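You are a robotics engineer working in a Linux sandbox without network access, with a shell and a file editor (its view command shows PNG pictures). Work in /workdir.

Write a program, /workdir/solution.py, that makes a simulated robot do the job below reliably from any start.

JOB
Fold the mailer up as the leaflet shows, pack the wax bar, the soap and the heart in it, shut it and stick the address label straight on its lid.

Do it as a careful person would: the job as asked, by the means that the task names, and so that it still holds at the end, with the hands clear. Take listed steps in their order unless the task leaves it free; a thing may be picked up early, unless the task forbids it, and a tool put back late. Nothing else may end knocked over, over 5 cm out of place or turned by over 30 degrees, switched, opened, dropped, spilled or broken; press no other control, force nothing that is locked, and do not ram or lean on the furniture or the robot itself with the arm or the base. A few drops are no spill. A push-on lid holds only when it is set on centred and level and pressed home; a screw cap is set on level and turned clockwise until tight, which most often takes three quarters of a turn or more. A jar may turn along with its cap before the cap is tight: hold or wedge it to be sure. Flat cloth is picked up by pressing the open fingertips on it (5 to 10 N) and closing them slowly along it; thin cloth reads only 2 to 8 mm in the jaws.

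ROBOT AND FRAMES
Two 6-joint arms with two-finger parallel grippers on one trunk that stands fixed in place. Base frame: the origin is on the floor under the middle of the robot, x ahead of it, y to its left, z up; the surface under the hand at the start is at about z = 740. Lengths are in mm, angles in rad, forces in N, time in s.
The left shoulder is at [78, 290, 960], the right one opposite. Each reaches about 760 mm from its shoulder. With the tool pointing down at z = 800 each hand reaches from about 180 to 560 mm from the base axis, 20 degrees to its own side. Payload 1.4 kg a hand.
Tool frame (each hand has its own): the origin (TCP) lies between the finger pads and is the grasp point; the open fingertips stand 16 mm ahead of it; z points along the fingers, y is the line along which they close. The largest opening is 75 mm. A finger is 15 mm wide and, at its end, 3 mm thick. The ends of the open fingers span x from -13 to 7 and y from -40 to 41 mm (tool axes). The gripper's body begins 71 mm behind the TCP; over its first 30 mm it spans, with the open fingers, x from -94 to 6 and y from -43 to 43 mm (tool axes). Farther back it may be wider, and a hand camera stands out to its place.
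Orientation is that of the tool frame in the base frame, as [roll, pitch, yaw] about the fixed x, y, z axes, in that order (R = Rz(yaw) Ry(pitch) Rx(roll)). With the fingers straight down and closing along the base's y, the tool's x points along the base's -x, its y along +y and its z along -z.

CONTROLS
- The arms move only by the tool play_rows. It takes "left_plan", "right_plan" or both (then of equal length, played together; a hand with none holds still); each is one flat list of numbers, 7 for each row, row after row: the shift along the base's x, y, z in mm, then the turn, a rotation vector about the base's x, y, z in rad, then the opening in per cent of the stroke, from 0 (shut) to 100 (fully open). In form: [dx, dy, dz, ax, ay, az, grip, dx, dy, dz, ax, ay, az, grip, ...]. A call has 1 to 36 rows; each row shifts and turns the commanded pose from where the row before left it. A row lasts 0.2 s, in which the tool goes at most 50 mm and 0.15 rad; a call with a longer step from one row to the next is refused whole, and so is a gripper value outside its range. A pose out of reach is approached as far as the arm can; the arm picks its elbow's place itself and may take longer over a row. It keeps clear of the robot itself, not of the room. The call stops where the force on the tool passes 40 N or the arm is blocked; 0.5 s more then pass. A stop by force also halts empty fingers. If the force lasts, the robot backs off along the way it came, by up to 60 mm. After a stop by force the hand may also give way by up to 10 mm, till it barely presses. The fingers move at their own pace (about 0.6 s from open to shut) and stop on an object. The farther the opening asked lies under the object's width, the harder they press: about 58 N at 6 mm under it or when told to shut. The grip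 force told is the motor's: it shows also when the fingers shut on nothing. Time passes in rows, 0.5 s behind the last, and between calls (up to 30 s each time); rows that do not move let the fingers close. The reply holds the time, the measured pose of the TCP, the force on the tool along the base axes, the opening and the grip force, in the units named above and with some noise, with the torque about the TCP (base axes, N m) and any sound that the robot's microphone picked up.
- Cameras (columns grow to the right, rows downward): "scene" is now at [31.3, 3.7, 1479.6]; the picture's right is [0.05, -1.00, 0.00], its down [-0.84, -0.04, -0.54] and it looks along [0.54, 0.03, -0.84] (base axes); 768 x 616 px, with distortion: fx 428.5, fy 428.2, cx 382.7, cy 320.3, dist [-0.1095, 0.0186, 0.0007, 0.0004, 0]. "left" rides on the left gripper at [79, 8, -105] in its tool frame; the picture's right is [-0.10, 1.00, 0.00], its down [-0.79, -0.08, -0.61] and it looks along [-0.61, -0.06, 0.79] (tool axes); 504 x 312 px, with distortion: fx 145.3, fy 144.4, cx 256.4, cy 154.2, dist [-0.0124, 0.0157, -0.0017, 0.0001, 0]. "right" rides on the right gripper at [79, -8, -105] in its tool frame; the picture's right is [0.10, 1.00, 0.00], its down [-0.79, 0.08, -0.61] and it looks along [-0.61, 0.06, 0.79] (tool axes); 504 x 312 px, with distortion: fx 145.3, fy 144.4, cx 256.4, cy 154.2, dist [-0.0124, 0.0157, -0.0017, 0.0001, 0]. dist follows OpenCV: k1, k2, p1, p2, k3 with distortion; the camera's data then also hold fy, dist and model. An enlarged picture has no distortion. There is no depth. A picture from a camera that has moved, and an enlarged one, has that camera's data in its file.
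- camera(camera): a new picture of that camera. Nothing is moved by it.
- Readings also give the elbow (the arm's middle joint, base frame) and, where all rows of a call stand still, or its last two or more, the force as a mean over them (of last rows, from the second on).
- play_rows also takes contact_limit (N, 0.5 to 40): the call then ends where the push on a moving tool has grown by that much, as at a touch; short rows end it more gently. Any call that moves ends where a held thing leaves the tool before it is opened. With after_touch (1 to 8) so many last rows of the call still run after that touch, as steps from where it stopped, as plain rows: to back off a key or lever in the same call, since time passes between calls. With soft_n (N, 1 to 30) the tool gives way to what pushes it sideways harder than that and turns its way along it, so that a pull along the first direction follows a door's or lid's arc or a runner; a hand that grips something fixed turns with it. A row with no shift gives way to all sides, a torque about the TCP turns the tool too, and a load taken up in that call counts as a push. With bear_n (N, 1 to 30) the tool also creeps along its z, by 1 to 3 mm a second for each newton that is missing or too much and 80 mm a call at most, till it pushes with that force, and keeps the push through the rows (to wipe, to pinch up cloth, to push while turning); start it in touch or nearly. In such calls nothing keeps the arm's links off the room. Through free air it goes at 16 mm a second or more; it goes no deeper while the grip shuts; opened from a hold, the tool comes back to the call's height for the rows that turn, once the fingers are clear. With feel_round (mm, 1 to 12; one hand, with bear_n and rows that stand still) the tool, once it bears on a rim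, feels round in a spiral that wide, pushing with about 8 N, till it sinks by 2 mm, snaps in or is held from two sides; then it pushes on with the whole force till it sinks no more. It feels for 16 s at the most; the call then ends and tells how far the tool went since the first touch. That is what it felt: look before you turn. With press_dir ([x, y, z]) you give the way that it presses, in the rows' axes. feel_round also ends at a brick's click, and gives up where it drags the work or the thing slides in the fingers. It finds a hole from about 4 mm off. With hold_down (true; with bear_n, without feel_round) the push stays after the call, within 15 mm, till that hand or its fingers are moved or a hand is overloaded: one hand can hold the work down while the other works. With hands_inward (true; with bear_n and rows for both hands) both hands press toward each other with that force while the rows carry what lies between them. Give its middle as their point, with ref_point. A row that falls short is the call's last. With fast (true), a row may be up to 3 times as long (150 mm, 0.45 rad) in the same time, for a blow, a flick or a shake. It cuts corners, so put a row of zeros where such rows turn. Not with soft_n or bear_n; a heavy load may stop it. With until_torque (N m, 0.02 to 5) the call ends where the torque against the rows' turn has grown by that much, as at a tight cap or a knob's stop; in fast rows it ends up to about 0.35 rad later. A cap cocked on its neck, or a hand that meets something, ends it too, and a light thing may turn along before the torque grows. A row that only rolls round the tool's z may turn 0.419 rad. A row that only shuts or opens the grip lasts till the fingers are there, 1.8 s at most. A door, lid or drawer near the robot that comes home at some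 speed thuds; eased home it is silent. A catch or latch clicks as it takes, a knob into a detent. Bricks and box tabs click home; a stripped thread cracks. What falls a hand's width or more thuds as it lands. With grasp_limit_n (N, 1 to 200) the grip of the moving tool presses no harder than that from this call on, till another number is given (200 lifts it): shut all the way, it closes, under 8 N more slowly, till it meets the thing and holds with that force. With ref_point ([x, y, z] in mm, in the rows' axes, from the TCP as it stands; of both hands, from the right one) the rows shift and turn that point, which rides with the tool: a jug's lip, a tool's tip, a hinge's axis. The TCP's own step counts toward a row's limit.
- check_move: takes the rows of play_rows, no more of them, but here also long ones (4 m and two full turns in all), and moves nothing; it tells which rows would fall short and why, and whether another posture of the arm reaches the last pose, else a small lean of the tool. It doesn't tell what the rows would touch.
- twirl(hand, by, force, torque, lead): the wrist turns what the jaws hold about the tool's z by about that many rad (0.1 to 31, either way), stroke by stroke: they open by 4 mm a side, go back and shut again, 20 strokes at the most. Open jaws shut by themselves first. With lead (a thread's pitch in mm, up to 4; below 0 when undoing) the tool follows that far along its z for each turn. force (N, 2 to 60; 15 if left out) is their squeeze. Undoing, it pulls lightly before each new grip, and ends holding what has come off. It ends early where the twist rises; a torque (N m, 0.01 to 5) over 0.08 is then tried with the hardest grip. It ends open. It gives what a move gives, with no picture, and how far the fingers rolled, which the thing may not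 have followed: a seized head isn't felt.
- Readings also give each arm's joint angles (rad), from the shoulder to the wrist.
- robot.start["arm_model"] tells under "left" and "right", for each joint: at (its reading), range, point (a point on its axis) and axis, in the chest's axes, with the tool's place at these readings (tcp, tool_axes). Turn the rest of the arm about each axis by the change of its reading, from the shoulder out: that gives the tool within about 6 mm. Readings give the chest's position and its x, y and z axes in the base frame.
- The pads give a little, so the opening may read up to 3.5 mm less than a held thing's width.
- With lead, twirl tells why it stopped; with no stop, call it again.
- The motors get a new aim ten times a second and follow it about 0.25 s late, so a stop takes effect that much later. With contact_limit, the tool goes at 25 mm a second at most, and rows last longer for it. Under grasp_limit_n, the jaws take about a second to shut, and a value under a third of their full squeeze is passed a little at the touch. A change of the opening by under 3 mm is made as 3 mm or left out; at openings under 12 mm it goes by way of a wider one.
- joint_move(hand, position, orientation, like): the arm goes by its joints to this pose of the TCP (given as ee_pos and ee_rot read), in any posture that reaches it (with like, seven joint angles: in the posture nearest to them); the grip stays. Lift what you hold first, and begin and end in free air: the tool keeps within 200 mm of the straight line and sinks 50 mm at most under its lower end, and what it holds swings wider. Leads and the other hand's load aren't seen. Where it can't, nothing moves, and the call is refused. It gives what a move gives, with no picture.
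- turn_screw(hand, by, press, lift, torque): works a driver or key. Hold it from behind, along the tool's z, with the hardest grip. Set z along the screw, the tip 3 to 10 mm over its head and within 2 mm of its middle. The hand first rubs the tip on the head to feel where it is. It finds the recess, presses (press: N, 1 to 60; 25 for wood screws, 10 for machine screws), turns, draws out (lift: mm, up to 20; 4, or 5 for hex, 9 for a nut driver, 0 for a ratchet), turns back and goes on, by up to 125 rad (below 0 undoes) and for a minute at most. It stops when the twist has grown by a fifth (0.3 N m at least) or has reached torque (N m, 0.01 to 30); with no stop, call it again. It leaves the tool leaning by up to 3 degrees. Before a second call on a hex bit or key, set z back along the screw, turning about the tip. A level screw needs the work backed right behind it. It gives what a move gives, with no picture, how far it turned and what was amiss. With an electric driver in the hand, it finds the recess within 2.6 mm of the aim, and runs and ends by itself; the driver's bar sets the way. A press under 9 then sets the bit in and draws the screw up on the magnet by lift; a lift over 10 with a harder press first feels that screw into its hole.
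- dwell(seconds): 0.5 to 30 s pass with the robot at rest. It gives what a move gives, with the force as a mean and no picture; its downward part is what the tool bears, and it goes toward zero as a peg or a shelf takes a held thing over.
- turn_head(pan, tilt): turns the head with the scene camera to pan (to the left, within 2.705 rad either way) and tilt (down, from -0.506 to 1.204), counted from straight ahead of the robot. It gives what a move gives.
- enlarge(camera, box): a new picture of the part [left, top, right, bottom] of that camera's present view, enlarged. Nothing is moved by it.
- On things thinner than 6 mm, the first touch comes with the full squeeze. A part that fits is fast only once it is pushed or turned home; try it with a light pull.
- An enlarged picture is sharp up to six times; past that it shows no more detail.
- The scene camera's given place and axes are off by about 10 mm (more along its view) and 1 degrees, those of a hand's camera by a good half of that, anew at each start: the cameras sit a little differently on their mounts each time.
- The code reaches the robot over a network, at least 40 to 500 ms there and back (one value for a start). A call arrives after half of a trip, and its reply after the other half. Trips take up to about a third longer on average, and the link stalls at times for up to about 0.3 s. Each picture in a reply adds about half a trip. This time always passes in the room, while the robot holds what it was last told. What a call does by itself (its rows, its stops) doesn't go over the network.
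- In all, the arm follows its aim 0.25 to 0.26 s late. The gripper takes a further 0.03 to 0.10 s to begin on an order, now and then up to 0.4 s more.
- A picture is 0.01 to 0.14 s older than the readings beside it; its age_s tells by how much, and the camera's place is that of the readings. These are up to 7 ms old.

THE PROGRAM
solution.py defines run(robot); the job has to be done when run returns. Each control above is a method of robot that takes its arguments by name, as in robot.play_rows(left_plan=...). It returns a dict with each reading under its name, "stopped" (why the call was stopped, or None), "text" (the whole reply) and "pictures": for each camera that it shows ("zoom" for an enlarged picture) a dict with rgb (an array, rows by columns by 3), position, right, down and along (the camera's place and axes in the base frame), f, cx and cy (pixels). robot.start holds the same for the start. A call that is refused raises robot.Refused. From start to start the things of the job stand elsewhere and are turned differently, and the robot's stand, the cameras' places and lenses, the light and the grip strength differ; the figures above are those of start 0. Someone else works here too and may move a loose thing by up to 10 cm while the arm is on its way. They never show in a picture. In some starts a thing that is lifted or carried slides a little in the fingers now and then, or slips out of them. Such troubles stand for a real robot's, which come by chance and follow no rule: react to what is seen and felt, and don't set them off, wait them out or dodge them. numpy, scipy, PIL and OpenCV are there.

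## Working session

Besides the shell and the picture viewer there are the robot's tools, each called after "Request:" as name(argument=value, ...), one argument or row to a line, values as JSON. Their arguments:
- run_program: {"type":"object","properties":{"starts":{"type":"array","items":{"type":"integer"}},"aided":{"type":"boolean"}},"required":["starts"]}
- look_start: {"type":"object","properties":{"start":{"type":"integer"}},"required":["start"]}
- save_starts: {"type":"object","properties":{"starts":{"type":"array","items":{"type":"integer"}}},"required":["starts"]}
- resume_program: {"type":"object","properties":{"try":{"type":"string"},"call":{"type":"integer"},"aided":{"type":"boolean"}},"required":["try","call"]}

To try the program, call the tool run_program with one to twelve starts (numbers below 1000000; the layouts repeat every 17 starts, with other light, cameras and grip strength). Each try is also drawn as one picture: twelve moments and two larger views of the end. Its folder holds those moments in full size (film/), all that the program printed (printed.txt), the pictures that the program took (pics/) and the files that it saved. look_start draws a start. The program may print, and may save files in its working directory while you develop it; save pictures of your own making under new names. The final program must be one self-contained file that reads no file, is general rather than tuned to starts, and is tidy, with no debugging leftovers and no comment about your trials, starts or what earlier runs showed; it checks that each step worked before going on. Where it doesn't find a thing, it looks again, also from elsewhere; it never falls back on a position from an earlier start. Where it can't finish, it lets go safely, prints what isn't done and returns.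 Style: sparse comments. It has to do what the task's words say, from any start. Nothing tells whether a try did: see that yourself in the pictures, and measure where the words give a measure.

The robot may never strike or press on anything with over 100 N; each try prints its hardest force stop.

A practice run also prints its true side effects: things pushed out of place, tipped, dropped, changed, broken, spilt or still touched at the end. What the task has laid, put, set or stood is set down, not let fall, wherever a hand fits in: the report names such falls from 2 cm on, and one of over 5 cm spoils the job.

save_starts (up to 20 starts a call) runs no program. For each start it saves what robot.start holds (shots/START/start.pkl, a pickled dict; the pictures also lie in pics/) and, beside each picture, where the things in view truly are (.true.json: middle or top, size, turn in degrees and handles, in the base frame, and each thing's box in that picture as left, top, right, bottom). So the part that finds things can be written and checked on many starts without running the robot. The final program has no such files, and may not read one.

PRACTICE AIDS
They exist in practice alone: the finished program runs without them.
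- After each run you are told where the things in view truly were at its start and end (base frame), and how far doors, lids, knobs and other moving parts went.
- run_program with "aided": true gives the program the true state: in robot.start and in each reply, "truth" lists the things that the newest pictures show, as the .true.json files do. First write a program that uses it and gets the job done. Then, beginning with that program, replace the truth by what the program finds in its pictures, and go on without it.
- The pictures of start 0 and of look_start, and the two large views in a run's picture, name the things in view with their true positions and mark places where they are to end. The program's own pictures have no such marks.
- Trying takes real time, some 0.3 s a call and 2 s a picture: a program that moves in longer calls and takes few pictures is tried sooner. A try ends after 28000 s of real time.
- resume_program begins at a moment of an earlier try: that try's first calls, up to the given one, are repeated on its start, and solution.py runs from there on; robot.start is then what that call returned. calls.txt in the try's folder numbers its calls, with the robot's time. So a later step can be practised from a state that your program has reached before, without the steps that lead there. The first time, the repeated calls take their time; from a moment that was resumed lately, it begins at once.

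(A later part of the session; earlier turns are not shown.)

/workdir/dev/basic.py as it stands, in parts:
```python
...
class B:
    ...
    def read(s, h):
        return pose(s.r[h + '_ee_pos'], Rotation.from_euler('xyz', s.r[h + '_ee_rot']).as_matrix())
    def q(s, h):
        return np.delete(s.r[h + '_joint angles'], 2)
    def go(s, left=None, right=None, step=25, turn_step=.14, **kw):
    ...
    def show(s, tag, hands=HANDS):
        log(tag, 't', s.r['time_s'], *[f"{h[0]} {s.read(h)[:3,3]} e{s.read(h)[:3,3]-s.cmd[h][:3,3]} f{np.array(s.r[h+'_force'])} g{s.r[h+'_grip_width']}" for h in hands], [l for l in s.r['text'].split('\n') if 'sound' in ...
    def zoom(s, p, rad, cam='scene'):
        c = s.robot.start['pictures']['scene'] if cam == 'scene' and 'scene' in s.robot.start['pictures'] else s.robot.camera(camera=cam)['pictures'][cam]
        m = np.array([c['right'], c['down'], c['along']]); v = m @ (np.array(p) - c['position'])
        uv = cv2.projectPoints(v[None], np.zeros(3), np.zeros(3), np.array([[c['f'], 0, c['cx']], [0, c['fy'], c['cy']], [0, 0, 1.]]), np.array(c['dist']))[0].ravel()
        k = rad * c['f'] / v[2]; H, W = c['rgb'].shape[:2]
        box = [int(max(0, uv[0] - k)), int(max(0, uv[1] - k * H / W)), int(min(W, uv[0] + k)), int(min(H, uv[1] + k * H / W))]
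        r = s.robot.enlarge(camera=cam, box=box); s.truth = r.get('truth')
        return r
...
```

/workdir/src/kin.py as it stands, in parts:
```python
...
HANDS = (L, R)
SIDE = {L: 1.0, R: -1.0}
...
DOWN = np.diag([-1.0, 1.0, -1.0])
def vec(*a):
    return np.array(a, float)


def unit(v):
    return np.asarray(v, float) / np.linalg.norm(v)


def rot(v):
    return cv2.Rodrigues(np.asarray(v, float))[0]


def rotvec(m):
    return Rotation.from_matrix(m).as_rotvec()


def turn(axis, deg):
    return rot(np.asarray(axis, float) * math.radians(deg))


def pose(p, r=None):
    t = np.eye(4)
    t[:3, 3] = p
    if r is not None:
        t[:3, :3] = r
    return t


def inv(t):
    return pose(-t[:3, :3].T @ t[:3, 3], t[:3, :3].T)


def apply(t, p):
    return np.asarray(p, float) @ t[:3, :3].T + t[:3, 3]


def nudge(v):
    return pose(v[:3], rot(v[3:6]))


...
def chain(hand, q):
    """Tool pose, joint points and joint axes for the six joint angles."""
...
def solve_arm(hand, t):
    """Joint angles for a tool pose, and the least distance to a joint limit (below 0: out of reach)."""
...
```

View /workdir/pics/a.png

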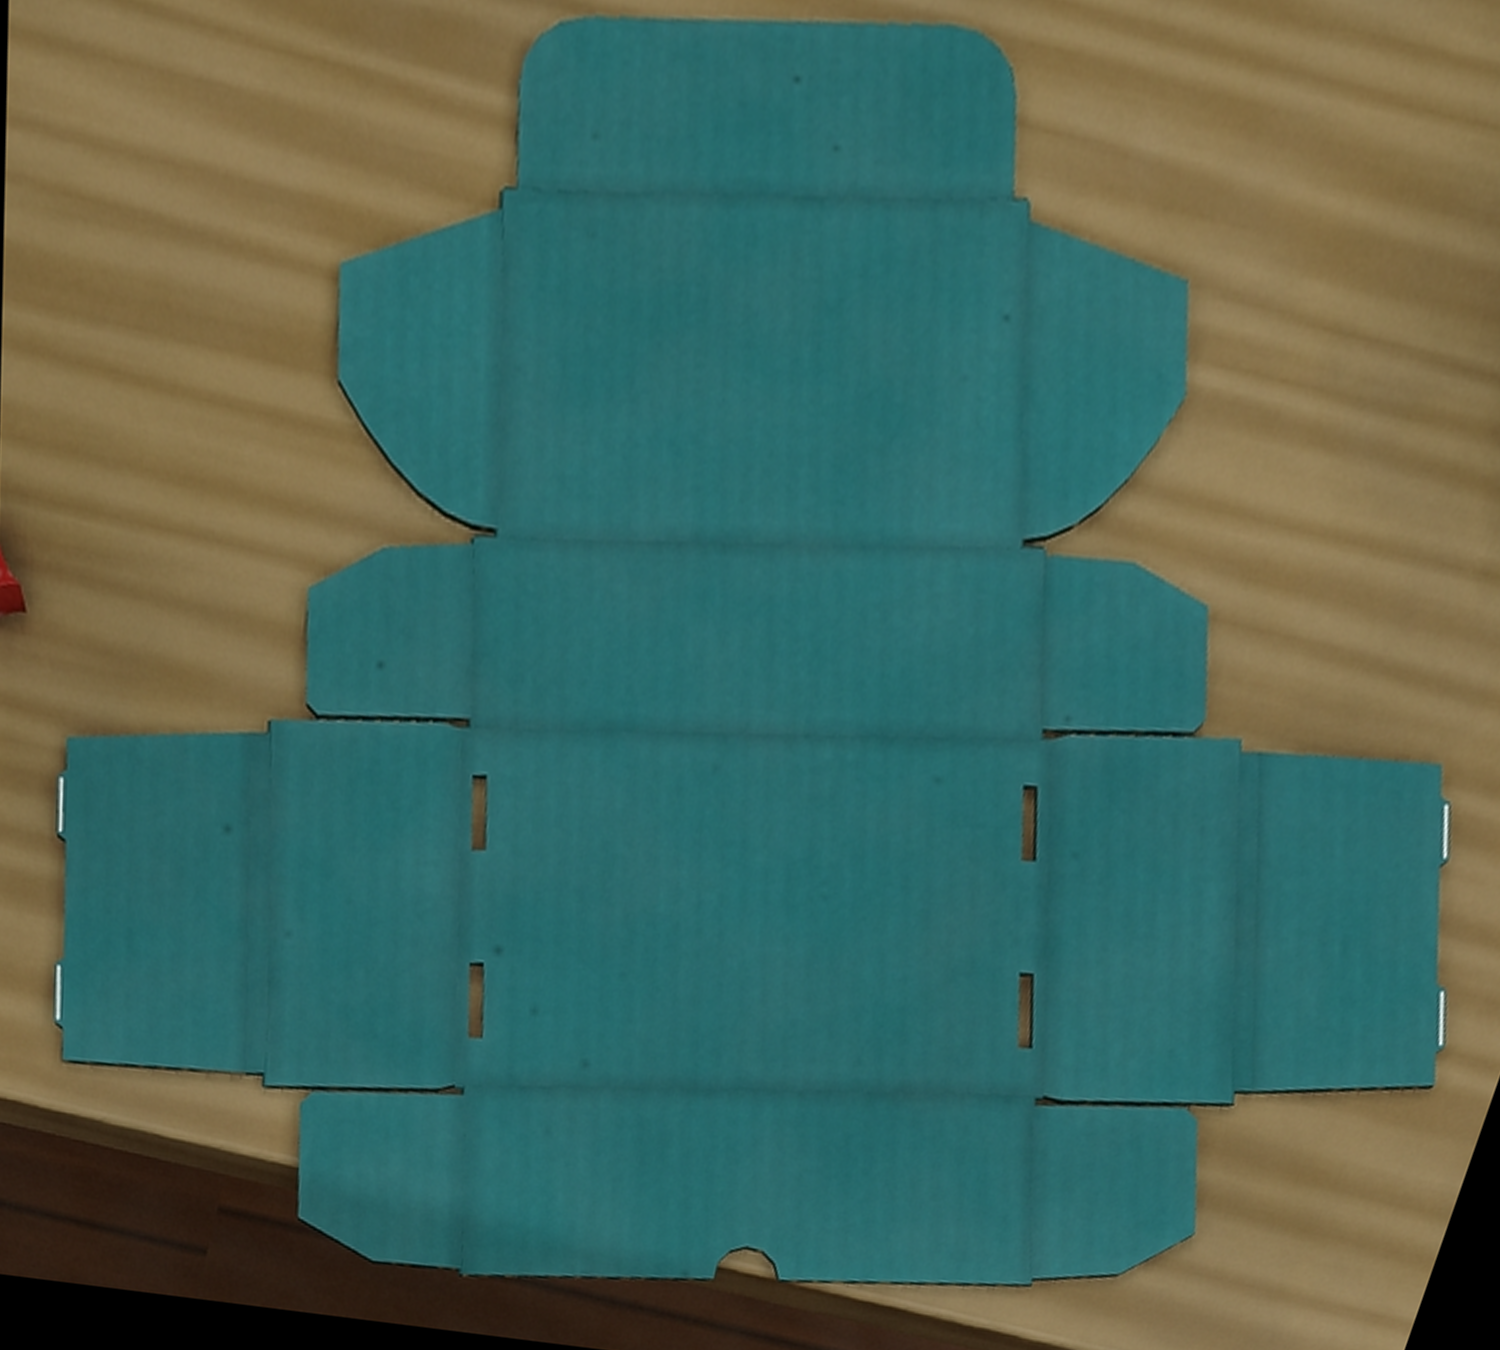

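```bash
cd /workdir; cat > src/vis0.py <<'E'


TABLE = 740.0
CARD = 2.7


class View:
    """A picture with its camera's lens and pose."""

    def __init__(self, pic):
        self.rgb = np.ascontiguousarray(pic["rgb"])
        self.h, self.w = self.rgb.shape[:2]
        self.f = vec(pic["f"], pic.get("fy", pic["f"]))
        self.c = vec(pic["cx"], pic["cy"])
        self.dist = np.asarray(pic.get("dist", np.zeros(5)), float)
        axes = np.array([pic["right"], pic["down"], pic["along"]], float).T
        self.given = pose(pic["position"], Rotation.from_matrix(axes).as_matrix())
        self.pose = self.given
        r, g, b = np.moveaxis(self.rgb.astype(np.float32), -1, 0)
        self.tint = (g + b) / 2 - r
        self.teal = (self.tint > 0.17 * (g + r) + 4) & (g > 0.8 * b)
        self.wood = (r - b > 0.17 * (r + b) + 6) & (g > 0.6 * r) & (r > 45)

    def project(self, points, at=None):
        v = apply(inv(self.pose if at is None else at), points)
        n = v[..., :2] / np.maximum(v[..., 2:], 1.0)
        x, y = n[..., 0], n[..., 1]
        k1, k2, p1, p2, _ = self.dist
        r2 = np.minimum(x * x + y * y, 6.0)
        k = 1 + k1 * r2 + k2 * r2 * r2
        bent = np.stack([x * k + 2 * p1 * x * y + p2 * (r2 + 2 * x * x), y * k + p1 * (r2 + 2 * y * y) + 2 * p2 * x * y], -1)
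        return np.where(v[..., 2:] > 5, bent * self.f + self.c, -1e4)

    def rays(self, uv):
        k = vec((self.f[0], 0, self.c[0]), (0, self.f[1], self.c[1]), (0, 0, 1))
        n = cv2.undistortPoints(np.asarray(uv, float).reshape(-1, 1, 2), k, self.dist)[:, 0]
        return np.column_stack([n, np.ones(len(n))]) @ self.pose[:3, :3].T

    def on_level(self, uv, z):
        d = self.rays(uv)
        return self.pose[:3, 3] + d * ((z - self.pose[2, 3]) / d[:, 2:])

    def sample(self, image, uv, outside=0.0):
        uv = np.asarray(uv, np.float32)
        flat = uv.reshape(-1, 2)
        n = len(flat)
        flat = np.concatenate([flat, np.zeros((-n % 512, 2), np.float32)]).reshape(-1, 512, 2)
        out = cv2.remap(np.asarray(image, np.float32), flat, None, cv2.INTER_LINEAR, borderValue=(outside,) * 4)
        return out.reshape(-1, *image.shape[2:])[:n].reshape(*uv.shape[:-1], *image.shape[2:])

    def inside(self, uv, margin=2):
        return ((uv >= margin) & (uv <= vec(self.w, self.h) - 1 - margin)).all(-1)


def level(x, y, yaw, z=TABLE):
    return pose((x, y, z), turn(Z, yaw))


def yaw_of(t):
    return math.degrees(math.atan2(t[1, 0], t[0, 0]))


def along_polygon(poly, spacing, margin=2.0, closed=True):
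    """Points along a polygon's sides with each side's direction."""
    points, tangents = [], []
    for a, b in zip(poly, np.roll(poly, -1, 0) if closed else poly[1:]):
        length = np.linalg.norm(b - a)
        if length > 2 * margin + 1:
            n = max(1, int((length - 2 * margin) / spacing))
            for s in margin + (np.arange(n) + 0.5) * (length - 2 * margin) / n:
                points.append(a + (b - a) * s / length)
                tangents.append((b - a) / length)
    return np.array(points), np.array(tangents)


def flat_outline(half):
    return np.concatenate([half, half[::-1] * (-1, 1)])


def find_flat_blank(views, outline):
    """Coarse pose of the flat blank from its colour, with the share of it that fits."""
    cell = 4.0
    xs, ys = np.meshgrid(np.arange(-120, 1100, cell), np.arange(-800, 800, cell), indexing="ij")
    grid = np.stack([xs, ys, 0 * xs + TABLE + CARD], -1)
    vote = np.zeros(xs.shape, np.float32)
    for v in views:
        vote += v.sample(v.teal.astype(np.float32) - v.wood, v.project(grid))
    vote = np.clip(vote, -1, 1)
    best, k = (-1e9,), 80
    for yaw in range(0, 360, 3):
        shape = np.zeros((2 * k + 1, 2 * k + 1), np.uint8)
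        p = outline @ turn(Z, yaw)[:2, :2].T / cell + k
        cv2.fillPoly(shape, [np.int32(p[:, ::-1] * 16)], 1, shift=4)
        score = cv2.matchTemplate(vote, shape.astype(np.float32), cv2.TM_CCORR) / shape.sum()
        i, j = np.unravel_index(score.argmax(), score.shape)
        best = max(best, (score[i, j], xs[i + k, 0], ys[0, j + k], yaw))
    return level(*best[1:]), best[0]


def find_edges(view, points, outward, reach):
    """Where the card's colour ends near each point, looking outward: pixels, normals and which were found."""
    uv = view.project(points)
    side = view.project(points + np.cross(Z, outward)) - uv
    normal = side[:, ::-1] * (1, -1) / (np.linalg.norm(side, axis=1, keepdims=True) + 1e-9)
    normal *= np.sign(((view.project(points + outward) - uv) * normal).sum(1, keepdims=True))
    s = np.arange(-reach - 3, reach + 3.01, 0.5)
    line = uv[:, None] + s[None, :, None] * normal[:, None]
    tint = ndimage.gaussian_filter1d(view.sample(view.tint, line), 1.2, axis=1)
    teal, wood = view.sample(view.teal, line), view.sample(view.wood, line)
    drop = tint[:, :-2] - tint[:, 2:]
    k = 6 + (drop[:, 5:-5] * (1 - 0.3 * np.abs(s[6:-6]) / reach)).argmax(1)
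    i = np.arange(len(k))
    a, b, c = drop[i, k - 2], drop[i, k - 1], drop[i, k]
    offset = s[k] + 0.5 * np.clip(0.5 * (a - c) / np.minimum(a - 2 * b + c, -1e-6), -1, 1)
    beyond = np.minimum(k[:, None] + np.arange(3, 12), len(s) - 1)
    ok = (teal[i, k - 5] > 0.5) & (wood[i[:, None], beyond].max(1) > 0.5) & (b > 4)
    ok &= view.inside(line[i, k - 6]) & view.inside(line[i, k + 6])
    return uv + offset[:, None] * normal, normal, ok


def outline_points(outline, spacing=5.0):
    p, t = along_polygon(outline, spacing)
    return np.column_stack([p, np.full(len(p), CARD)]), np.column_stack([t[:, 1], -t[:, 0], np.zeros(len(p))])


def locate_camera(view, blank, outline, reaches=(25, 18, 12, 8, 5, 3, 2)):
    """Moves the view's pose until the flat blank's outline fits; gives the edges that were used."""
    points, outward = outline_points(outline)
    points, outward = apply(blank, points), outward @ blank[:3, :3].T
    start, x = view.pose, np.zeros(6)
    scale = vec(1, 1, 1, 0.01, 0.01, 0.01)
    for reach in reaches:
        uv, normal, ok = find_edges(view, points, outward, reach)
        if ok.sum() < 20:
            view.pose = start
            return None

        def error(x):
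            e = ((view.project(points[ok], start @ nudge(x * scale)) - uv[ok]) * normal[ok]).sum(1)
            return np.concatenate([e, x * reach * 0.01])

        fit = optimize.least_squares(error, x, loss="cauchy", f_scale=reach / 5, max_nfev=15)
        x = fit.x
        view.pose = start @ nudge(x * scale)
    good = np.flatnonzero(ok)[np.abs(fit.fun[:-6]) < 1.0]
    return good, uv[good], normal[good], float(np.median(np.abs(fit.fun[:-6])))
E
cat > dev/half.py <<'E'

HALF = vec((10,-121.3),(95,-121.3),(95,-119.5),(124,-117.5),(149.5,-104),(149.5,-66),(146.5,-63),(96,-63),(96,-59),(105,-60.5),(161.3,-60.5),(161.3,-56),(229,-53),
  (229,53),(161.3,56),(161.3,60.5),(105,60.5),(96,59),(96,63),(146.5,63),(149.5,66),(149.5,104),(124,117.5),(95,119.5),(95,122),(88,123.5),(97,126),(107,130),(116,137),(124,145),(133,158),(141,173.5),(141,211),(87.5,230),(87.5,237),(82.5,237),(82,272),(80,281),(75,288),(68,292),(59,293.5))
OUTLINE = flat_outline(HALF)
E
cat > dev/e2.py <<'E'
def run(robot):
    b=B(robot); rng=np.random.default_rng(int(abs(b.r['left_ee_pos'][0])*10))
    park={h:pose((250,470*SIDE[h],980),turn(Z,40*SIDE[h])@DOWN) for h in HANDS}
    b.go(left=(park[L],0),right=(park[R],0),step=45)
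    sc=robot.camera(camera='scene')['pictures']['scene']
    blank,_=find_flat_blank([View(sc)],OUTLINE); mid=apply(blank,(0,60,0))
    D={'scene':sc,'zoom':[b.zoom(mid,300)['pictures']['zoom']],'truth':b.truth,'shots':[],'blank':blank}
    for p in [(-120,0),(120,0),(0,180)]: D['zoom'].append(b.zoom(apply(blank,(*p,0)),160)['pictures']['zoom'])
    for h in HANDS:
        n=0
        while n<22:
            p=mid+vec(*rng.uniform(-130,130,2),rng.uniform(90,190))
            a=rng.uniform(0,360); tilt=rng.uniform(0,55)
            r=turn(turn(Z,a)@X,tilt)@turn(Z,rng.uniform(-180,180))@DOWN
            t=pose(p,r); q,m=solve_arm(h,t); cam=apply(t,(79,0,-105)); look=r@vec(-.61,0,.79)
            if m<.1 or look[2]>-.6 or cam[2]<860 or apply(t,(-100,0,-70))[2]<830 or p[0]<280 or p[0]>600 or np.linalg.norm((cam+look*(740-cam[2])/look[2]-mid))>170: continue
            if min(solve_arm(h,pose(b.cmd[h][:3,3]*(1-s)+p*s,rot(rotvec(r@b.cmd[h][:3,:3].T)*s)@b.cmd[h][:3,:3]))[1] for s in np.linspace(0,1,12))<0: continue
            n+=1
            b.go(**{h:t},step=45); b.show('p',[h])
            r=robot.camera(camera=h)
            D['shots'].append((h,b.q(h),b.read(h),r['pictures'][h],b.r[h+'_force']))
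        D['tip'+h]=[robot.enlarge(camera=h,box=[216,120,300,172])['pictures']['zoom']]
        up=b.cmd[h].copy(); up[2,3]=960
        b.go(**{h:up},step=45)
        b.r=robot.joint_move(hand=h,position=list(park[h][:3,3]),orientation=list(Rotation.from_matrix(park[h][:3,:3]).as_euler('xyz'))); b.cmd[h]=park[h]; b.show('park')
    pickle.dump(D,open('cal.pkl','wb'))
E
cat src/kin.py src/vis0.py dev/half.py dev/basic.py dev/e2.py > solution.py
```

```text
(no output)
```

Request:
run_program(
  starts=[9,15],
  aided=true,
)

```text
start 9: the program ran to its end; ended at 129 s after 100 calls; force stops 0; side effects: none; picture: runs/005_start9/film.png
truly, at the start (base frame, mm): mailer middle [396.0, -48.0, 741.0], turned -78.0 degrees; wax bar middle [411.0, 388.0, 748.0], turned -70.0 degrees; mailer inside top [400.0, -48.0, 743.0], turned -78.0 degrees; soap middle [561.0, 380.0, 748.0], turned -51.0 degrees; heart middle [442.0, 232.0, 748.0], turned -10.0 degrees; address label middle [577.0, -362.0, 815.0], turned -81.0 degrees; mailer left inner wall middle [354.0, 146.0, 741.0], turned to 0.0 degrees (shut 90.0, open 0.0); mailer left wall top middle [361.0, 113.0, 741.0], turned to 0.0 degrees (shut 90.0, open 0.0); mailer left outer wall middle [368.0, 79.0, 741.0], turned to -0.0 degrees (shut 90.0, open 0.0); mailer left front ear middle [283.0, 51.0, 741.0], turned to -0.0 degrees (shut 90.0, open 0.0); mailer left back ear middle [457.0, 89.0, 741.0], turned to 0.0 degrees (shut 90.0, open 0.0); mailer right inner wall middle [438.0, -243.0, 741.0], turned to 0.0 degrees (shut 90.0, open 0.0); mailer right front ear middle [334.0, -186.0, 741.0], turned to -0.0 degrees (shut 90.0, open 0.0); mailer left lid wing middle [549.0,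 97.0, 741.0], turned to 0.0 degrees (shut 90.0, open 0.0); mailer right wall top middle [430.0, -210.0, 741.0], turned to 0.0 degrees (shut 90.0, open 0.0); mailer right outer wall middle [423.0, -176.0, 741.0], turned to -0.0 degrees (shut 90.0, open 0.0)
truly, at the end (base frame, mm): mailer middle [396.0, -48.0, 741.0], turned -78.0 degrees; wax bar middle [411.0, 388.0, 748.0], turned -70.0 degrees; mailer inside top [400.0, -48.0, 743.0], turned -78.0 degrees; soap middle [561.0, 380.0, 748.0], turned -51.0 degrees; heart middle [442.0, 232.0, 748.0], turned -10.0 degrees; address label middle [577.0, -362.0, 815.0], turned -81.0 degrees; mailer right inner wall middle [438.0, -243.0, 741.0], turned to 0.0 degrees (shut 90.0, open 0.0); mailer right front ear middle [334.0, -186.0, 741.0], turned to -0.0 degrees (shut 90.0, open 0.0); mailer right wall top middle [430.0, -210.0, 741.0], turned to 0.0 degrees (shut 90.0, open 0.0); mailer right outer wall middle [423.0, -176.0, 741.0], turned to -0.0 degrees (shut 90.0, open 0.0); mailer left inner wall middle [354.0, 146.0, 741.0], turned to 0.0 degrees (shut 90.0, open 0.0); label feeder middle [617.0, -355.0, 777.0], turned -81.0 degrees; mailer left wall top middle [361.0, 113.0, 741.0], turned to 0.0 degrees (shut 90.0, open 0.0)
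truly, parts that move: mailer left inner wall turns from 90 (shut) to 0 (open) degrees: 0 at the start, 0 to 0 on the way, 0 at the end; mailer left wall top turns from 90 (shut) to 0 (open) degrees: 0 at the start, 0 to 0 on the way, 0 at the end; mailer left outer wall turns from 90 (shut) to 0 (open) degrees: -0 at the start, -0 to -0 on the way, -0 at the end; mailer left front ear turns from 90 (shut) to 0 (open) degrees: -0 at the start, -0 to -0 on the way, -0 at the end; mailer left back ear turns from 90 (shut) to 0 (open) degrees: 0 at the start, 0 to 0 on the way, 0 at the end; mailer right inner wall turns from 90 (shut) to 0 (open) degrees: 0 at the start, 0 to 0 on the way, 0 at the end; mailer right front ear turns from 90 (shut) to 0 (open) degrees: -0 at the start, -0 to -0 on the way, -0 at the end; mailer left lid wing turns from 90 (shut) to 0 (open) degrees: 0 at the start, 0 to 0 on the way, 0 at the end

start 15: the program ran to its end; ended at 125 s after 100 calls; force stops 0; side effects: none; picture: runs/005_start15/film.png
truly, at the start (base frame, mm): mailer middle [478.0, -89.0, 741.0], turned -35.0 degrees; wax bar middle [375.0, 274.0, 748.0], turned 34.0 degrees; mailer inside top [481.0, -86.0, 743.0], turned -35.0 degrees; soap middle [558.0, 378.0, 748.0], turned 45.0 degrees; heart middle [648.0, 253.0, 748.0], turned 164.0 degrees; address label middle [412.0, -370.0, 815.0], turned -126.0 degrees; mailer left front ear middle [328.0, -92.0, 741.0], turned to -0.0 degrees (shut 90.0, open 0.0); mailer left outer wall middle [372.0, -14.0, 741.0], turned to 0.0 degrees (shut 90.0, open 0.0); mailer left wall top middle [344.0, 6.0, 741.0], turned to -0.0 degrees (shut 90.0, open 0.0); mailer front wall middle [426.0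, -163.0, 741.0], turned to 0.0 degrees (shut 90.0, open 0.0); mailer left inner wall middle [316.0, 26.0, 741.0], turned to 0.0 degrees (shut 90.0, open 0.0); mailer left back ear middle [431.0, 54.0, 741.0], turned to 0.0 degrees (shut 90.0, open 0.0); mailer back wall middle [531.0, -15.0, 741.0], turned to -0.0 degrees (shut 90.0, open 0.0); mailer left lid wing middle [492.0, 122.0, 741.0], turned to 0.0 degrees (shut 90.0, open 0.0); mailer right front ear middle [526.0, -232.0, 741.0], turned to -0.0 degrees (shut 90.0, open 0.0); mailer right outer wall middle [584.0, -164.0, 741.0], turned to 0.0 degrees (shut 90.0, open 0.0)
truly, at the end (base frame, mm): mailer middle [478.0, -89.0, 741.0], turned -35.0 degrees; wax bar middle [375.0, 274.0, 748.0], turned 34.0 degrees; mailer inside top [481.0, -86.0, 743.0], turned -35.0 degrees; soap middle [558.0, 378.0, 748.0], turned 45.0 degrees; heart middle [648.0, 253.0, 748.0], turned 164.0 degrees; address label middle [412.0, -370.0, 815.0], turned -126.0 degrees; label feeder middle [446.0, -394.0, 777.0], turned -126.0 degrees; mailer front wall middle [426.0, -163.0, 741.0], turned to 0.0 degrees (shut 90.0, open 0.0); mailer right front ear middle [526.0, -232.0, 741.0], turned to -0.0 degrees (shut 90.0, open 0.0); mailer left front ear middle [328.0, -92.0, 741.0], turned to -0.0 degrees (shut 90.0, open 0.0)
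truly, parts that move: mailer left front ear turns from 90 (shut) to 0 (open) degrees: -0 at the start, -0 to -0 on the way, -0 at the end; mailer left outer wall turns from 90 (shut) to 0 (open) degrees: 0 at the start, 0 to 0 on the way, 0 at the end; mailer left wall top turns from 90 (shut) to 0 (open) degrees: -0 at the start, -0 to -0 on the way, -0 at the end; mailer front wall turns from 90 (shut) to 0 (open) degrees: 0 at the start, 0 to 0 on the way, 0 at the end; mailer left inner wall turns from 90 (shut) to 0 (open) degrees: 0 at the start, 0 to 0 on the way, 0 at the end; mailer left back ear turns from 90 (shut) to 0 (open) degrees: 0 at the start, 0 to 0 on the way, 0 at the end; mailer back wall turns from 90 (shut) to 0 (open) degrees: -0 at the start, -0 to -0 on the way, -0 at the end; mailer left lid wing turns from 90 (shut) to 0 (open) degrees: 0 at the start, 0 to 0 on the way, 0 at the end
```

```bash
cd /workdir; ls -la runs/00[56]*/ | grep -v '^d'; grep -i "stop\|park" runs/00[56]*/log.txt | cut -c1-220
```

```text
runs/005_start15/:
total 29420
-rw-r--r-- 1 agent agent 28818476 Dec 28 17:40 cal.pkl
-rw-r--r-- 1 agent agent     1862 Jan  1  1970 calls.txt
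-rw-r--r-- 1 agent agent  1264470 Jan  1  1970 film.png
-rw-r--r-- 1 agent agent     3589 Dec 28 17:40 log.txt
-rw-r--r-- 1 agent agent        0 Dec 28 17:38 printed.txt
-rw-r--r-- 1 agent agent    15258 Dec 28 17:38 solution.py

runs/005_start9/:
total 29448
-rw-r--r-- 1 agent agent 28819090 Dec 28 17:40 cal.pkl
-rw-r--r-- 1 agent agent     1866 Jan  1  1970 calls.txt
-rw-r--r-- 1 agent agent  1292088 Jan  1  1970 film.png
-rw-r--r-- 1 agent agent     3585 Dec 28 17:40 log.txt
-rw-r--r-- 1 agent agent        0 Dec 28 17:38 printed.txt
-rw-r--r-- 1 agent agent    15258 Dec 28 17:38 solution.py
runs/005_start15/log.txt:park t 65.1 l [254.4 474.1 974.5] e[ 4.4  4.1 -5.5] f[1.1 1.2 0.2] g0.0 r [ 252.5 -469.9  982.9] e[2.5 0.1 2.9] f[-0.2  0.2  0.7] g0.0 []
runs/005_start15/log.txt:park t 125.0 l [250.4 470.5 977.3] e[ 0.4  0.5 -2.7] f[-0.9 -0.9 -1. ] g0.0 r [ 250.5 -472.   979.4] e[ 0.5 -2.  -0.6] f[ 2.3 -0.9  1.4] g0.0 []
runs/005_start9/log.txt:park t 70.2 l [251.3 471.6 979.6] e[ 1.3  1.6 -0.4] f[0.2 0.2 0.4] g0.0 r [ 248.7 -468.8  980.1] e[-1.3  1.2  0.1] f[ 0.4 -0.2 -0.7] g0.0 []
runs/005_start9/log.txt:park t 128.5 l [250.2 471.4 979.5] e[ 0.2  1.4 -0.5] f[0.7 0.8 0. ] g0.0 r [ 249.6 -471.1  979.9] e[-0.4 -1.1 -0.1] f[ 0.6 -0.7  0.1] g0.0 []
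```

```bash
cd /workdir; cat > dev/cal1.py <<'E'
for f in ['src/kin.py','src/vis0.py','dev/half.py']: exec(open('/workdir/'+f).read())
import pickle,json
np.set_printoptions(precision=2,suppress=True,linewidth=170)
TP=json.load(open('dev/true_poses.json'))
views=[];out={}
P,O=outline_points(OUTLINE)
res=[[] for _ in P]
for st in (9,15):
    D=pickle.load(open(f'runs/005_start{st}/cal.pkl','rb')); blank=level(*TP[st]); print('coarse',D['blank'][:2,3],yaw_of(D['blank']),TP[st])
    def resid(v,r):
        g,uv,n,m=r; p=apply(blank,P[g]); o=O[g]@blank[:3,:3].T
        e=((uv-v.project(p))*n).sum(1)/((v.project(p+o)-v.project(p))*n).sum(1)
        facing=((v.pose[:3,3]-p)*o).sum(1)/np.linalg.norm(v.pose[:3,3]-p,axis=1)
        for i,x,f in zip(g,e,facing): res[i].append((x,f))
    for pic in [D['scene']]+D['zoom']:
        v=View(pic); r=locate_camera(v,blank,OUTLINE,(40,25,12,8,5,3,3)); d=inv(v.given)@v.pose
        print('scene',len(r[0]),r[3],v.pose[:3,3]-v.given[:3,3],np.degrees(rotvec(d[:3,:3])))
    out[st]=[]
    for h,q,t,pic,f in D['shots']:
        v=View(pic); r=locate_camera(v,blank,OUTLINE)
        if r is None: print('fail'); continue
        if r[3]<.3: resid(v,r); out[st].append((h,q,t,v.given,v.pose,f))
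        if st==9: print(h[0],len(r[0]),round(r[3],2),v.pose[:3,3]-v.given[:3,3],np.degrees(rotvec(v.pose[:3,:3]@v.given[:3,:3].T)))
pickle.dump(out,open('dev/poses.pkl','wb'))
import collections
seg=collections.defaultdict(list)
for p,o,r in zip(P,O,res):
    for x,f in r: seg[(round(abs(o[0]),2)*np.sign(o[0]*p[0]),round(o[1],2),round(o@p))].append((x,f,abs(p[0]),p[1]))
for k,v in seg.items():
    v=np.array(v)
    if len(v)>20: print(np.array(k),v[:,2:].mean(0),len(v),np.array([np.median(v[v[:,1]<0,0]) if (v[:,1]<0).any() else 9,np.median(v[v[:,1]>0,0]) if (v[:,1]>0).any() else 9]))
E
python3 dev/cal1.py
```

```text
coarse [404. -48.] -78.0 [395.6824835275936, -48.50597556796085, -77.88361827843818]
scene 270 0.1247105784189019 [2.55 1.   1.1 ] [-0.71  0.03 -1.02]
scene 262 0.2696437935765166 [2.53 1.09 1.24] [-0.69 -0.   -1.04]
scene 87 0.2555496303067951 [14.1   3.68 11.2 ] [-1.72  0.09 -1.18]
scene 79 0.22092702671911837 [8.63 7.17 4.01] [-1.18  0.36 -1.03]
scene 101 0.19871704310151364 [-0.57 -3.41  1.96] [-0.54 -0.28 -1.01]
l 159 0.13 [-0.22  2.57 -2.82] [-0.25  2.61 -2.4 ]
l 192 0.1 [-1.74 -2.13  1.44] [-0.95  1.96 -3.23]
l 193 0.11 [ 0.97 -0.14  3.26] [-1.71  0.04 -3.43]
l 138 0.1 [-1.24  1.84 -1.54] [ 1.09  0.95 -3.66]
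l 189 0.08 [ 0.21 -0.15  2.07] [-2.16  0.09 -3.28]
l 188 0.14 [-0.39  0.58  2.97] [-0.7   0.46 -3.62]
l 176 0.08 [-0.06  0.56  0.95] [-1.53  1.39 -2.98]
l 197 0.09 [-0.67  2.13 -3.59] [ 1.78  1.87 -2.86]
l 196 0.09 [-2.6   1.13 -2.59] [ 1.26  2.36 -2.76]
l 104 0.09 [ 0.58  3.85 -1.2 ] [-0.34  1.1  -3.49]
l 131 0.1 [-1.87  1.04 -0.66] [-1.    1.33 -3.55]
l 147 0.12 [-0.16  0.7   0.01] [-2.12  0.55 -3.15]
l 133 0.07 [-0.2   2.09  3.09] [-1.84 -1.45 -3.13]
l 155 0.16 [-0.06  4.04 -2.27] [ 1.49  1.52 -3.2 ]
l 187 0.09 [-3.33  3.72 -0.37] [ 1.59 -0.79 -3.43]
l 174 0.08 [-0.68 -0.7   2.67] [-1.89  0.48 -3.42]
l 211 0.1 [-1.79  2.49 -2.16] [ 2.04  1.08 -3.25]
l 159 0.13 [-2.15  1.87  0.09] [-1.33  0.26 -3.58]
l 169 0.09 [-1.02  2.66  0.44] [-1.25  0.13 -3.5 ]
l 110 0.07 [-0.38  2.58 -1.57] [-1.5   1.48 -3.04]
l 127 0.08 [ 1.65  3.46 -4.79] [ 2.75  2.63 -1.71]
l 152 0.08 [-1.28  0.12 -1.65] [-1.24  1.98 -2.92]
r 196 0.1 [ 9.37 -3.59  2.28] [-2.55  3.2  -0.43]
r 164 0.12 [12.   -4.21 -4.07] [-2.71  1.75 -0.95]
r 130 0.09 [ 8.15 -7.35  2.64] [-3.53  1.99 -0.71]
r 130 0.07 [ 6.14 -4.51 -2.19] [-2.43  3.14 -0.5 ]
r 166 0.06 [ 9.82 -4.69 -7.92] [-3.75  2.53 -0.71]
r 168 0.09 [ 6.17 -4.6  -0.19] [-2.26  3.38 -0.8 ]
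r 177 0.07 [ 5.76 -6.7  -2.42] [-3.12  2.27 -0.75]
r 203 0.11 [ 9.81 -4.93  4.63] [-2.84  2.18 -0.78]
r 173 0.12 [ 9.74 -9.7  -1.29] [-4.07  2.05 -1.11]
r 202 0.1 [ 8.56 -6.16  3.25] [-2.95  1.99 -0.93]
r 145 0.1 [  9.95 -10.7   -0.04] [-4.15  1.71 -1.17]
r 150 0.1 [ 4.27 -8.7  -0.72] [-2.86  2.45 -0.67]
r 156 0.07 [ 6.32 -4.68  0.72] [-2.68  3.06 -0.79]
r 178 0.14 [ 9.43 -9.43  0.33] [-3.9   1.71 -1.03]
r 204 0.11 [ 8.59 -5.18  2.69] [-3.25  2.36 -0.72]
r 134 0.1 [ 8.12 -4.98 -2.92] [-2.95  1.89 -0.84]
r 126 0.09 [ 7.4  -3.95 -2.  ] [-2.57  2.09 -0.91]
r 124 0.1 [ 6.51 -5.48 -2.46] [-2.85  2.21 -0.88]
r 191 0.1 [ 8.89 -7.09 -4.2 ] [-2.68  2.07 -1.28]
r 93 0.12 [12.3  -2.02  5.37] [-2.99  0.92 -0.29]
r 198 0.1 [ 7.86 -6.07  2.19] [-2.8   1.98 -1.  ]
r 140 0.12 [13.01 -6.14  3.16] [-3.87  0.27 -0.94]
coarse [ 456. -100.] -36.000000000000014 [478.2700518210113, -88.90952506611774, -35.321308331516896]
scene 273 0.09867935190410307 [-7.81 -2.95  7.94] [ 1.29 -1.19  0.06]
scene 265 0.24700459095736765 [-8.79 -2.26  6.  ] [ 1.45 -1.2   0.06]
scene 109 0.37410337093562807 [-15.56   4.78   3.06] [ 1.97 -0.78 -0.3 ]
scene 101 0.362928169327116 [-8.95  1.13  2.22] [ 1.59 -0.96 -0.02]
scene 94 0.1867421415473587 [-9.65 -5.5   9.3 ] [ 1.37 -1.38  0.13]
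[  0.  -1. 121.] [  53.07 -121.3 ] 1607 [0.04 0.01]
[  0.07  -1.   126.  ] [ 109.51 -118.5 ] 498 [-0.05 -0.05]
[  0.47  -0.88 162.  ] [ 136.8  -110.72] 402 [-0.07 -0.06]
[  1.  -0. 150.] [149.5    5.81] 1497 [-0.02  0.18]
[ 0. -1. 60.] [154.51 -60.5 ] 204 [-0.44 -0.4 ]
[ 0.04 -1.   63.  ] [192.89 -54.6 ] 1304 [0.11 0.12]
[  1.  -0. 229.] [229.     1.25] 1906 [-0.08 -0.08]
[ 0.04  1.   63.  ] [194.01  54.55] 1455 [0.06 0.13]
[ 0.  1. 60.] [153.76  60.5 ] 261 [-0.45 -0.38]
[  0.47   0.88 162.  ] [136.78 110.74] 503 [0.09 0.26]
[  0.07   1.   126.  ] [110.55 118.43] 559 [0.03 0.12]
[  0.37  -0.93 -81.  ] [102. 128.] 87 [-1.02 -0.6 ]
[  0.61  -0.79 -37.  ] [111.5 133.5] 117 [-1.4  -1.05]
[  0.71  -0.71 -15.  ] [120. 141.] 99 [-1.61 -1.41]
[ 0.82 -0.57 19.  ] [128.6  151.64] 208 [-1.43 -1.16]
[ 0.89 -0.46 46.  ] [136.99 165.74] 229 [-0.64 -0.44]
[  1.  -0. 141.] [141.   192.03] 663 [-0.16 -0.13]
[  0.33   0.94 246.  ] [114.42 220.44] 1080 [-0.09  9.  ]
[ 1. -0. 88.] [ 87.5 233.5] 89 [-0.24  0.5 ]
[ 1.    0.01 86.  ] [ 82.25 254.37] 597 [0.15 0.24]
[  0.98   0.22 139.  ] [ 81.  276.5] 94 [0.38 0.15]
[  0.81   0.58 228.  ] [ 77.5 284.5] 92 [0.05 9.  ]
[  0.5    0.87 287.  ] [ 71.5 290. ] 91 [0.02 9.  ]
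[  0.16   0.99 299.  ] [ 63.5  292.75] 94 [0.07 9.  ]
[  0.   1. 294.] [ 28.56 293.5 ] 994 [0.03 9.  ]
```

```bash
cd /workdir; cat > dev/cal2.py <<'E'
for f in ['src/kin.py']: exec(open('/workdir/'+f).read())
import pickle
np.set_printoptions(precision=2,suppress=True,linewidth=190)
out=pickle.load(open('dev/poses.pkl','rb'))
def grav(h,q):
    t,P,A=chain(h,q)
    ms=[(1.2,(P[1]+P[2])/2,1),(1.0,(P[2]+P[3])/2,2),(.45,P[4],3),(.4,P[5],4),(.7,apply(t,(-40,0,-90)),5)]
    return np.array([sum(m*9.81e-3*np.cross(c-P[j],-Z)@A[j] for m,c,k in ms if k>=j) for j in range(6)])
for st in out:
  for h in HANDS:
    S=[s for s in out[st] if s[0]==h]
    M=inv(S[0][2])@S[0][3]; G=[grav(h,s[1]) for s in S]
    for name,idx in [('off+mount',range(12)),('+flex',range(18)),('+base',range(24)),('+gain',range(30)),('flex+gain',list(range(18))+list(range(24,30))),('+links',list(range(24))+list(range(30,33)))]:
        idx=list(idx)
        def res(y,prior=True):
            x=np.zeros(33);x[idx]=y;r=[]
            for s,g in zip(S,G):
                q=s[1]+(x[:6]+x[12:18]*g+x[24:30]*(s[1]-vec(0,1,1,1,1.57,0)))*math.pi/180
                t,P,A=chain(h,q); t[:3,3]+=x[30]*unit(P[2]-P[1])+x[31]*unit(P[3]-P[2])+x[32]*unit(P[4]-P[3])
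                c0=pose((60,300*SIDE[h],919))
                c=c0@nudge(x[18:24]*[1,1,1,.01745,.01745,.01745])@inv(c0)@t@M@nudge(x[6:12]*[1,1,1,.01745,.01745,.01745])
                tip=inv(M)[:3,3]
                r+=[*(apply(c,tip)-apply(s[4],tip)),*(np.degrees(rotvec(c[:3,:3]@s[4][:3,:3].T))*2)]
            return np.concatenate([r,y*.02]) if prior else np.array(r).reshape(-1,6)
        f=optimize.least_squares(res,np.zeros(len(idx)))
        r=res(f.x,False); print(st,h[0],name,np.sqrt((r**2).mean(0))/[1,1,1,2,2,2], f.x if name in('+flex','+base') else '')
    print('  raw tip err',np.mean([apply(s[4],inv(M)[:3,3])-s[2][:3,3] for s in S],0),np.std([apply(s[4],inv(M)[:3,3])-s[2][:3,3] for s in S],0),'M',M[:3,3],M[:3,:3].T.ravel())
E
python3 dev/cal2.py
```

```text
9 l off+mount [1.16 0.81 0.84 0.28 0.21 0.19] 
9 l +flex [1.04 0.79 0.81 0.25 0.19 0.18] [ -0.3   -0.69   1.37  -0.72  -1.25  -0.4   -1.44   0.18  -2.13   0.09  -2.51   2.21  -0.     0.04  -0.13   0.7    1.09 -14.43]
9 l +base [0.76 0.59 0.59 0.17 0.18 0.15] [-0.22  0.84  1.71 -0.57 -1.62 -0.59 -1.29  0.2  -2.85 -0.14 -2.52  2.13 -0.    0.04 -0.17  0.6   1.52 -1.42  0.75 -2.44 -2.43 -0.72 -1.72  0.29]
9 l +gain [0.7  0.56 0.56 0.14 0.14 0.15] 
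9 l flex+gain [0.82 0.63 0.73 0.23 0.18 0.19] 
9 l +links [0.71 0.56 0.56 0.15 0.15 0.15] 
  raw tip err [-5.63  0.09 -0.89] [1.98 5.65 3.13] M [  77.9     7.24 -105.79] [-0.1   1.   -0.   -0.79 -0.08 -0.61 -0.61 -0.06  0.79]
9 r off+mount [1.97 3.03 2.27 0.44 0.48 0.23] 
9 r +flex [1.47 2.61 1.04 0.59 0.4  0.21] [-1.15  4.46 -4.74  4.05  0.83 -0.92 -0.83 -0.7   1.06  0.07 -1.19  0.08  0.   -0.2   0.26  0.71 -0.67 -9.82]
9 r +base [0.89 0.63 0.66 0.14 0.14 0.14] [ 0.02  1.39 -0.45  3.8   0.73 -0.55 -0.98  0.09 -0.   -0.03 -1.26  0.92  0.    0.01  0.07  0.33  1.16  6.64 15.59  0.6  -6.06  0.67 -1.54 -0.  ]
9 r +gain [0.8  0.63 0.61 0.12 0.12 0.13] 
9 r flex+gain [1.27 1.41 1.07 0.45 0.35 0.33] 
9 r +links [0.81 0.64 0.65 0.11 0.13 0.14] 
  raw tip err [  5.57 -11.85  -3.09] [4.28 3.33 3.02] M [  79.34   -7.09 -105.25] [ 0.1   1.   -0.   -0.79  0.08 -0.61 -0.61  0.06  0.79]
15 l off+mount [6.03 5.87 5.31 0.91 1.15 0.31] 
15 l +flex [5.86 5.69 5.23 1.05 1.13 0.39] [  1.38  -3.17   4.38  -7.37  -0.72   0.52  -0.77   1.    -0.35  -0.36  -1.69  -0.01  -0.     0.01   0.46  -2.03  -0.69 -28.04]
15 l +base [5.23 5.05 5.   0.82 0.96 0.26] [ -0.55   4.07  -1.37  -6.22  -0.96  -0.65  -0.62  -3.84   3.85  -0.29  -1.94   1.21   0.    -0.23   0.46  -0.38  -0.07  -3.01 -26.15  -4.42   9.55  -0.69  -0.34   0.54]
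15 l +gain [5.13 4.6  4.79 0.9  1.1  0.34] 
15 l flex+gain [6.22 4.79 4.9  0.99 1.14 0.55] 
15 l +links [5.26 4.77 4.9  0.95 0.96 0.24] 
  raw tip err [ -8.43 -12.07  -2.53] [6.46 5.51 7.73] M [  78.02    8.49 -105.2 ] [-0.1   1.    0.   -0.79 -0.08 -0.61 -0.61 -0.06  0.79]
15 r off+mount [3.7  3.98 3.9  0.65 0.94 0.23] 
15 r +flex [3.09 3.64 3.85 0.71 0.94 0.24] [-0.71  4.58 -2.82  7.03  1.12 -0.04  0.4  -1.66  2.72  0.32 -0.15 -1.5  -0.   -0.07 -0.81  2.62  0.08  4.42]
15 r +base [2.88 2.18 3.32 0.43 0.66 0.19] [ -0.09  -0.1    0.97   7.37   2.11   0.52   0.64  -0.47   1.15  -0.41  -0.32  -1.57  -0.     0.25  -0.66   1.31   1.03  28.96  17.24   5.25 -13.03   2.    -1.73   0.  ]
15 r +gain [2.66 2.1  3.31 0.38 0.62 0.18] 
15 r flex+gain [2.58 2.3  3.82 0.54 0.78 0.37] 
15 r +links [2.76 2.07 3.28 0.41 0.65 0.2 ] 
  raw tip err [ 2.45 -8.78 -1.46] [4.62 3.38 5.09] M [  79.31   -7.24 -104.7 ] [ 0.1   1.   -0.   -0.79  0.08 -0.61 -0.61  0.06  0.79]
```

```bash
cd /workdir; cat > dev/cal2.py <<'E'
for f in ['src/kin.py']: exec(open('/workdir/'+f).read())
import pickle
np.set_printoptions(precision=2,suppress=True,linewidth=190)
out=pickle.load(open('dev/poses.pkl','rb'))
def grav(h,q):
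    t,P,A=chain(h,q)
    ms=[(1.2,(P[1]+P[2])/2,1),(1.0,(P[2]+P[3])/2,2),(.45,P[4],3),(.4,P[5],4),(.7,apply(t,(-40,0,-90)),5)]
    return np.array([sum(m*9.81e-3*np.cross(c-P[j],-Z)@A[j] for m,c,k in ms if k>=j) for j in range(6)])
r_=lambda a,b:list(range(a,b))
for st in out:
  for h in HANDS:
    S=[s for s in out[st] if s[0]==h]
    M=inv(S[0][2])@S[0][3]; G=[grav(h,s[1]) for s in S]; keep=np.ones(len(S),bool)
    base=r_(0,12)+r_(18,24)
    for name,idx in [('base',base),('base',base),('+flex',base+r_(13,17)),('+gain',base+r_(24,30)),('+back',base+r_(31,35)),('+tilt',base+r_(36,54)),('+pos',base+r_(54,72))]:
        def res(y,prior=True):
            x=np.zeros(72);x[idx]=y;r=[]
            for s,g in zip(S,G):
                q=s[1]+(x[:6]+x[12:18]*g+x[24:30]*(s[1]-vec(0,1,1,1,1.57,0))+x[30:36]*np.tanh(g*10))*math.pi/180
                t,P,A=chain(h,q)
                for j in range(5,-1,-1): t=pose(P[j]+x[54+3*j:57+3*j])@pose((0,0,0),rot(t[:3,:3]@x[36+3*j:39+3*j]*.01745*(j==5)))@pose(-P[j])@t if (j==5) else t
                c0=pose((60,300*SIDE[h],919))
                c=c0@nudge(x[18:24]*[1,1,1,.01745,.01745,.01745])@inv(c0)@t@M@nudge(x[6:12]*[1,1,1,.01745,.01745,.01745])
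                tip=inv(M)[:3,3]
                r+=[*(apply(c,tip)-apply(s[4],tip)),*(np.degrees(rotvec(c[:3,:3]@s[4][:3,:3].T))*2)]
            r=np.array(r).reshape(-1,6)
            return np.concatenate([r[keep].ravel(),y*.02]) if prior else r
        if name in('+tilt','+pos'): continue
        f=optimize.least_squares(res,np.zeros(len(idx)),loss='soft_l1')
        r=res(f.x,False); keep=np.linalg.norm(r,axis=1)<5
        print(st,h[0],name,keep.sum(),np.sqrt((r[keep]**2).mean(0))/[1,1,1,2,2,2], f.x[18:] if name!='base' else f.x)
E
python3 dev/cal2.py
```

```text
9 l base 22 [0.89 0.72 0.61 0.18 0.17 0.16] [-0.3   0.5   1.   -0.9  -1.76 -0.64 -1.29  1.24 -4.67 -0.26 -2.5   2.19 -0.2  -2.17 -1.27  0.07 -0.95  0.3 ]
9 l base 22 [0.89 0.72 0.61 0.18 0.17 0.16] [-0.3   0.5   1.   -0.9  -1.76 -0.64 -1.29  1.24 -4.67 -0.26 -2.5   2.19 -0.2  -2.17 -1.27  0.07 -0.95  0.3 ]
9 l +flex 22 [0.79 0.61 0.58 0.15 0.17 0.15] [ 0.04 -0.18  0.62  1.32]
9 l +gain 22 [0.72 0.59 0.58 0.13 0.15 0.15] [-0.64 -0.11 -0.27 -0.55 -0.6   0.05]
9 l +back 22 [0.8  0.62 0.57 0.14 0.14 0.15] [0.53 0.46 0.16 0.25]
9 r base 22 [0.96 0.69 0.67 0.17 0.16 0.15] [ 0.03  1.15 -0.16  3.86  0.69 -0.56 -0.96  0.79 -1.01 -0.13 -1.24  0.98 15.39  0.07 -7.06  0.35 -1.21  0.01]
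9 r base 22 [0.96 0.69 0.67 0.17 0.16 0.15] [ 0.03  1.15 -0.16  3.86  0.69 -0.56 -0.96  0.79 -1.01 -0.13 -1.24  0.98 15.39  0.07 -7.06  0.35 -1.21  0.01]
9 r +flex 22 [0.89 0.65 0.66 0.13 0.14 0.14] [0.02 0.07 0.32 1.11]
9 r +gain 22 [0.85 0.7  0.64 0.11 0.13 0.13] [-0.41 -0.2  -0.27 -0.24 -0.37 -0.06]
9 r +back 22 [0.89 0.61 0.63 0.11 0.11 0.15] [ 0.72 -0.03  0.18  0.28]
15 l base 21 [1.16 0.86 0.88 0.17 0.22 0.16] [ -0.42   0.62  -0.65  -4.86  -1.47  -0.94  -0.34  -3.35   3.34  -0.14  -1.4    0.88 -26.13  -2.06   1.92   0.16  -0.06   0.47]
15 l base 21 [1.11 0.86 0.88 0.17 0.22 0.16] [ -0.42   0.89  -0.84  -4.83  -1.51  -0.96  -0.29  -3.4    3.25  -0.18  -1.36   0.89 -26.38  -1.83   1.95   0.09  -0.19   0.46]
15 l +flex 21 [1.09 0.87 0.89 0.15 0.23 0.16] [ 0.01  0.09 -0.03  0.67]
15 l +gain 20 [0.84 0.67 0.35 0.13 0.18 0.15] [-0.46 -0.19 -0.42 -0.23 -0.39  0.01]
15 l +back 21 [1.05 0.92 0.92 0.17 0.23 0.17] [ 0.59 -0.54  0.04  0.06]
15 r base 19 [1.2  1.34 1.04 0.2  0.31 0.22] [ 0.08  1.96 -1.17  5.86  1.45  0.77  0.83  0.87 -0.89 -0.4  -0.2  -1.46 18.    1.71 -7.09  0.87 -1.23  0.09]
15 r base 18 [1.04 1.05 0.65 0.17 0.22 0.23] [ 0.22  1.31 -0.35  5.46  1.33  0.95  0.88  0.95 -1.   -0.4  -0.1  -1.31 20.59  0.38 -7.34  0.61 -1.22  0.24]
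15 r +flex 18 [0.96 0.97 0.51 0.18 0.2  0.21] [ 0.06 -0.09  0.71  1.06]
15 r +gain 18 [0.87 0.73 0.47 0.16 0.17 0.16] [-1.19 -0.04 -0.09 -0.3  -0.32 -0.  ]
15 r +back 18 [1.02 0.93 0.66 0.16 0.16 0.22] [ 0.69 -0.02  0.22  0.25]
```

```bash
cd /workdir; python3 - <<'E'
import pickle,numpy as np,cv2
ims=[]
for st in (9,15):
    D=pickle.load(open(f'runs/005_start{st}/cal.pkl','rb'))
    for h in ('left','right'):
        p=D['tip'+h][0]; ims.append(p['rgb'][:200,150:350,::-1]); print(p['f'],p['cx'],p['cy'])
cv2.imwrite('pics/a.png',cv2.resize(np.hstack(ims),None,fx=1.6,fy=1.6))
E
```

```text
867.0 242.2 205.1
867.0 242.2 205.1
867.0 242.2 205.1
867.0 242.2 205.1
```

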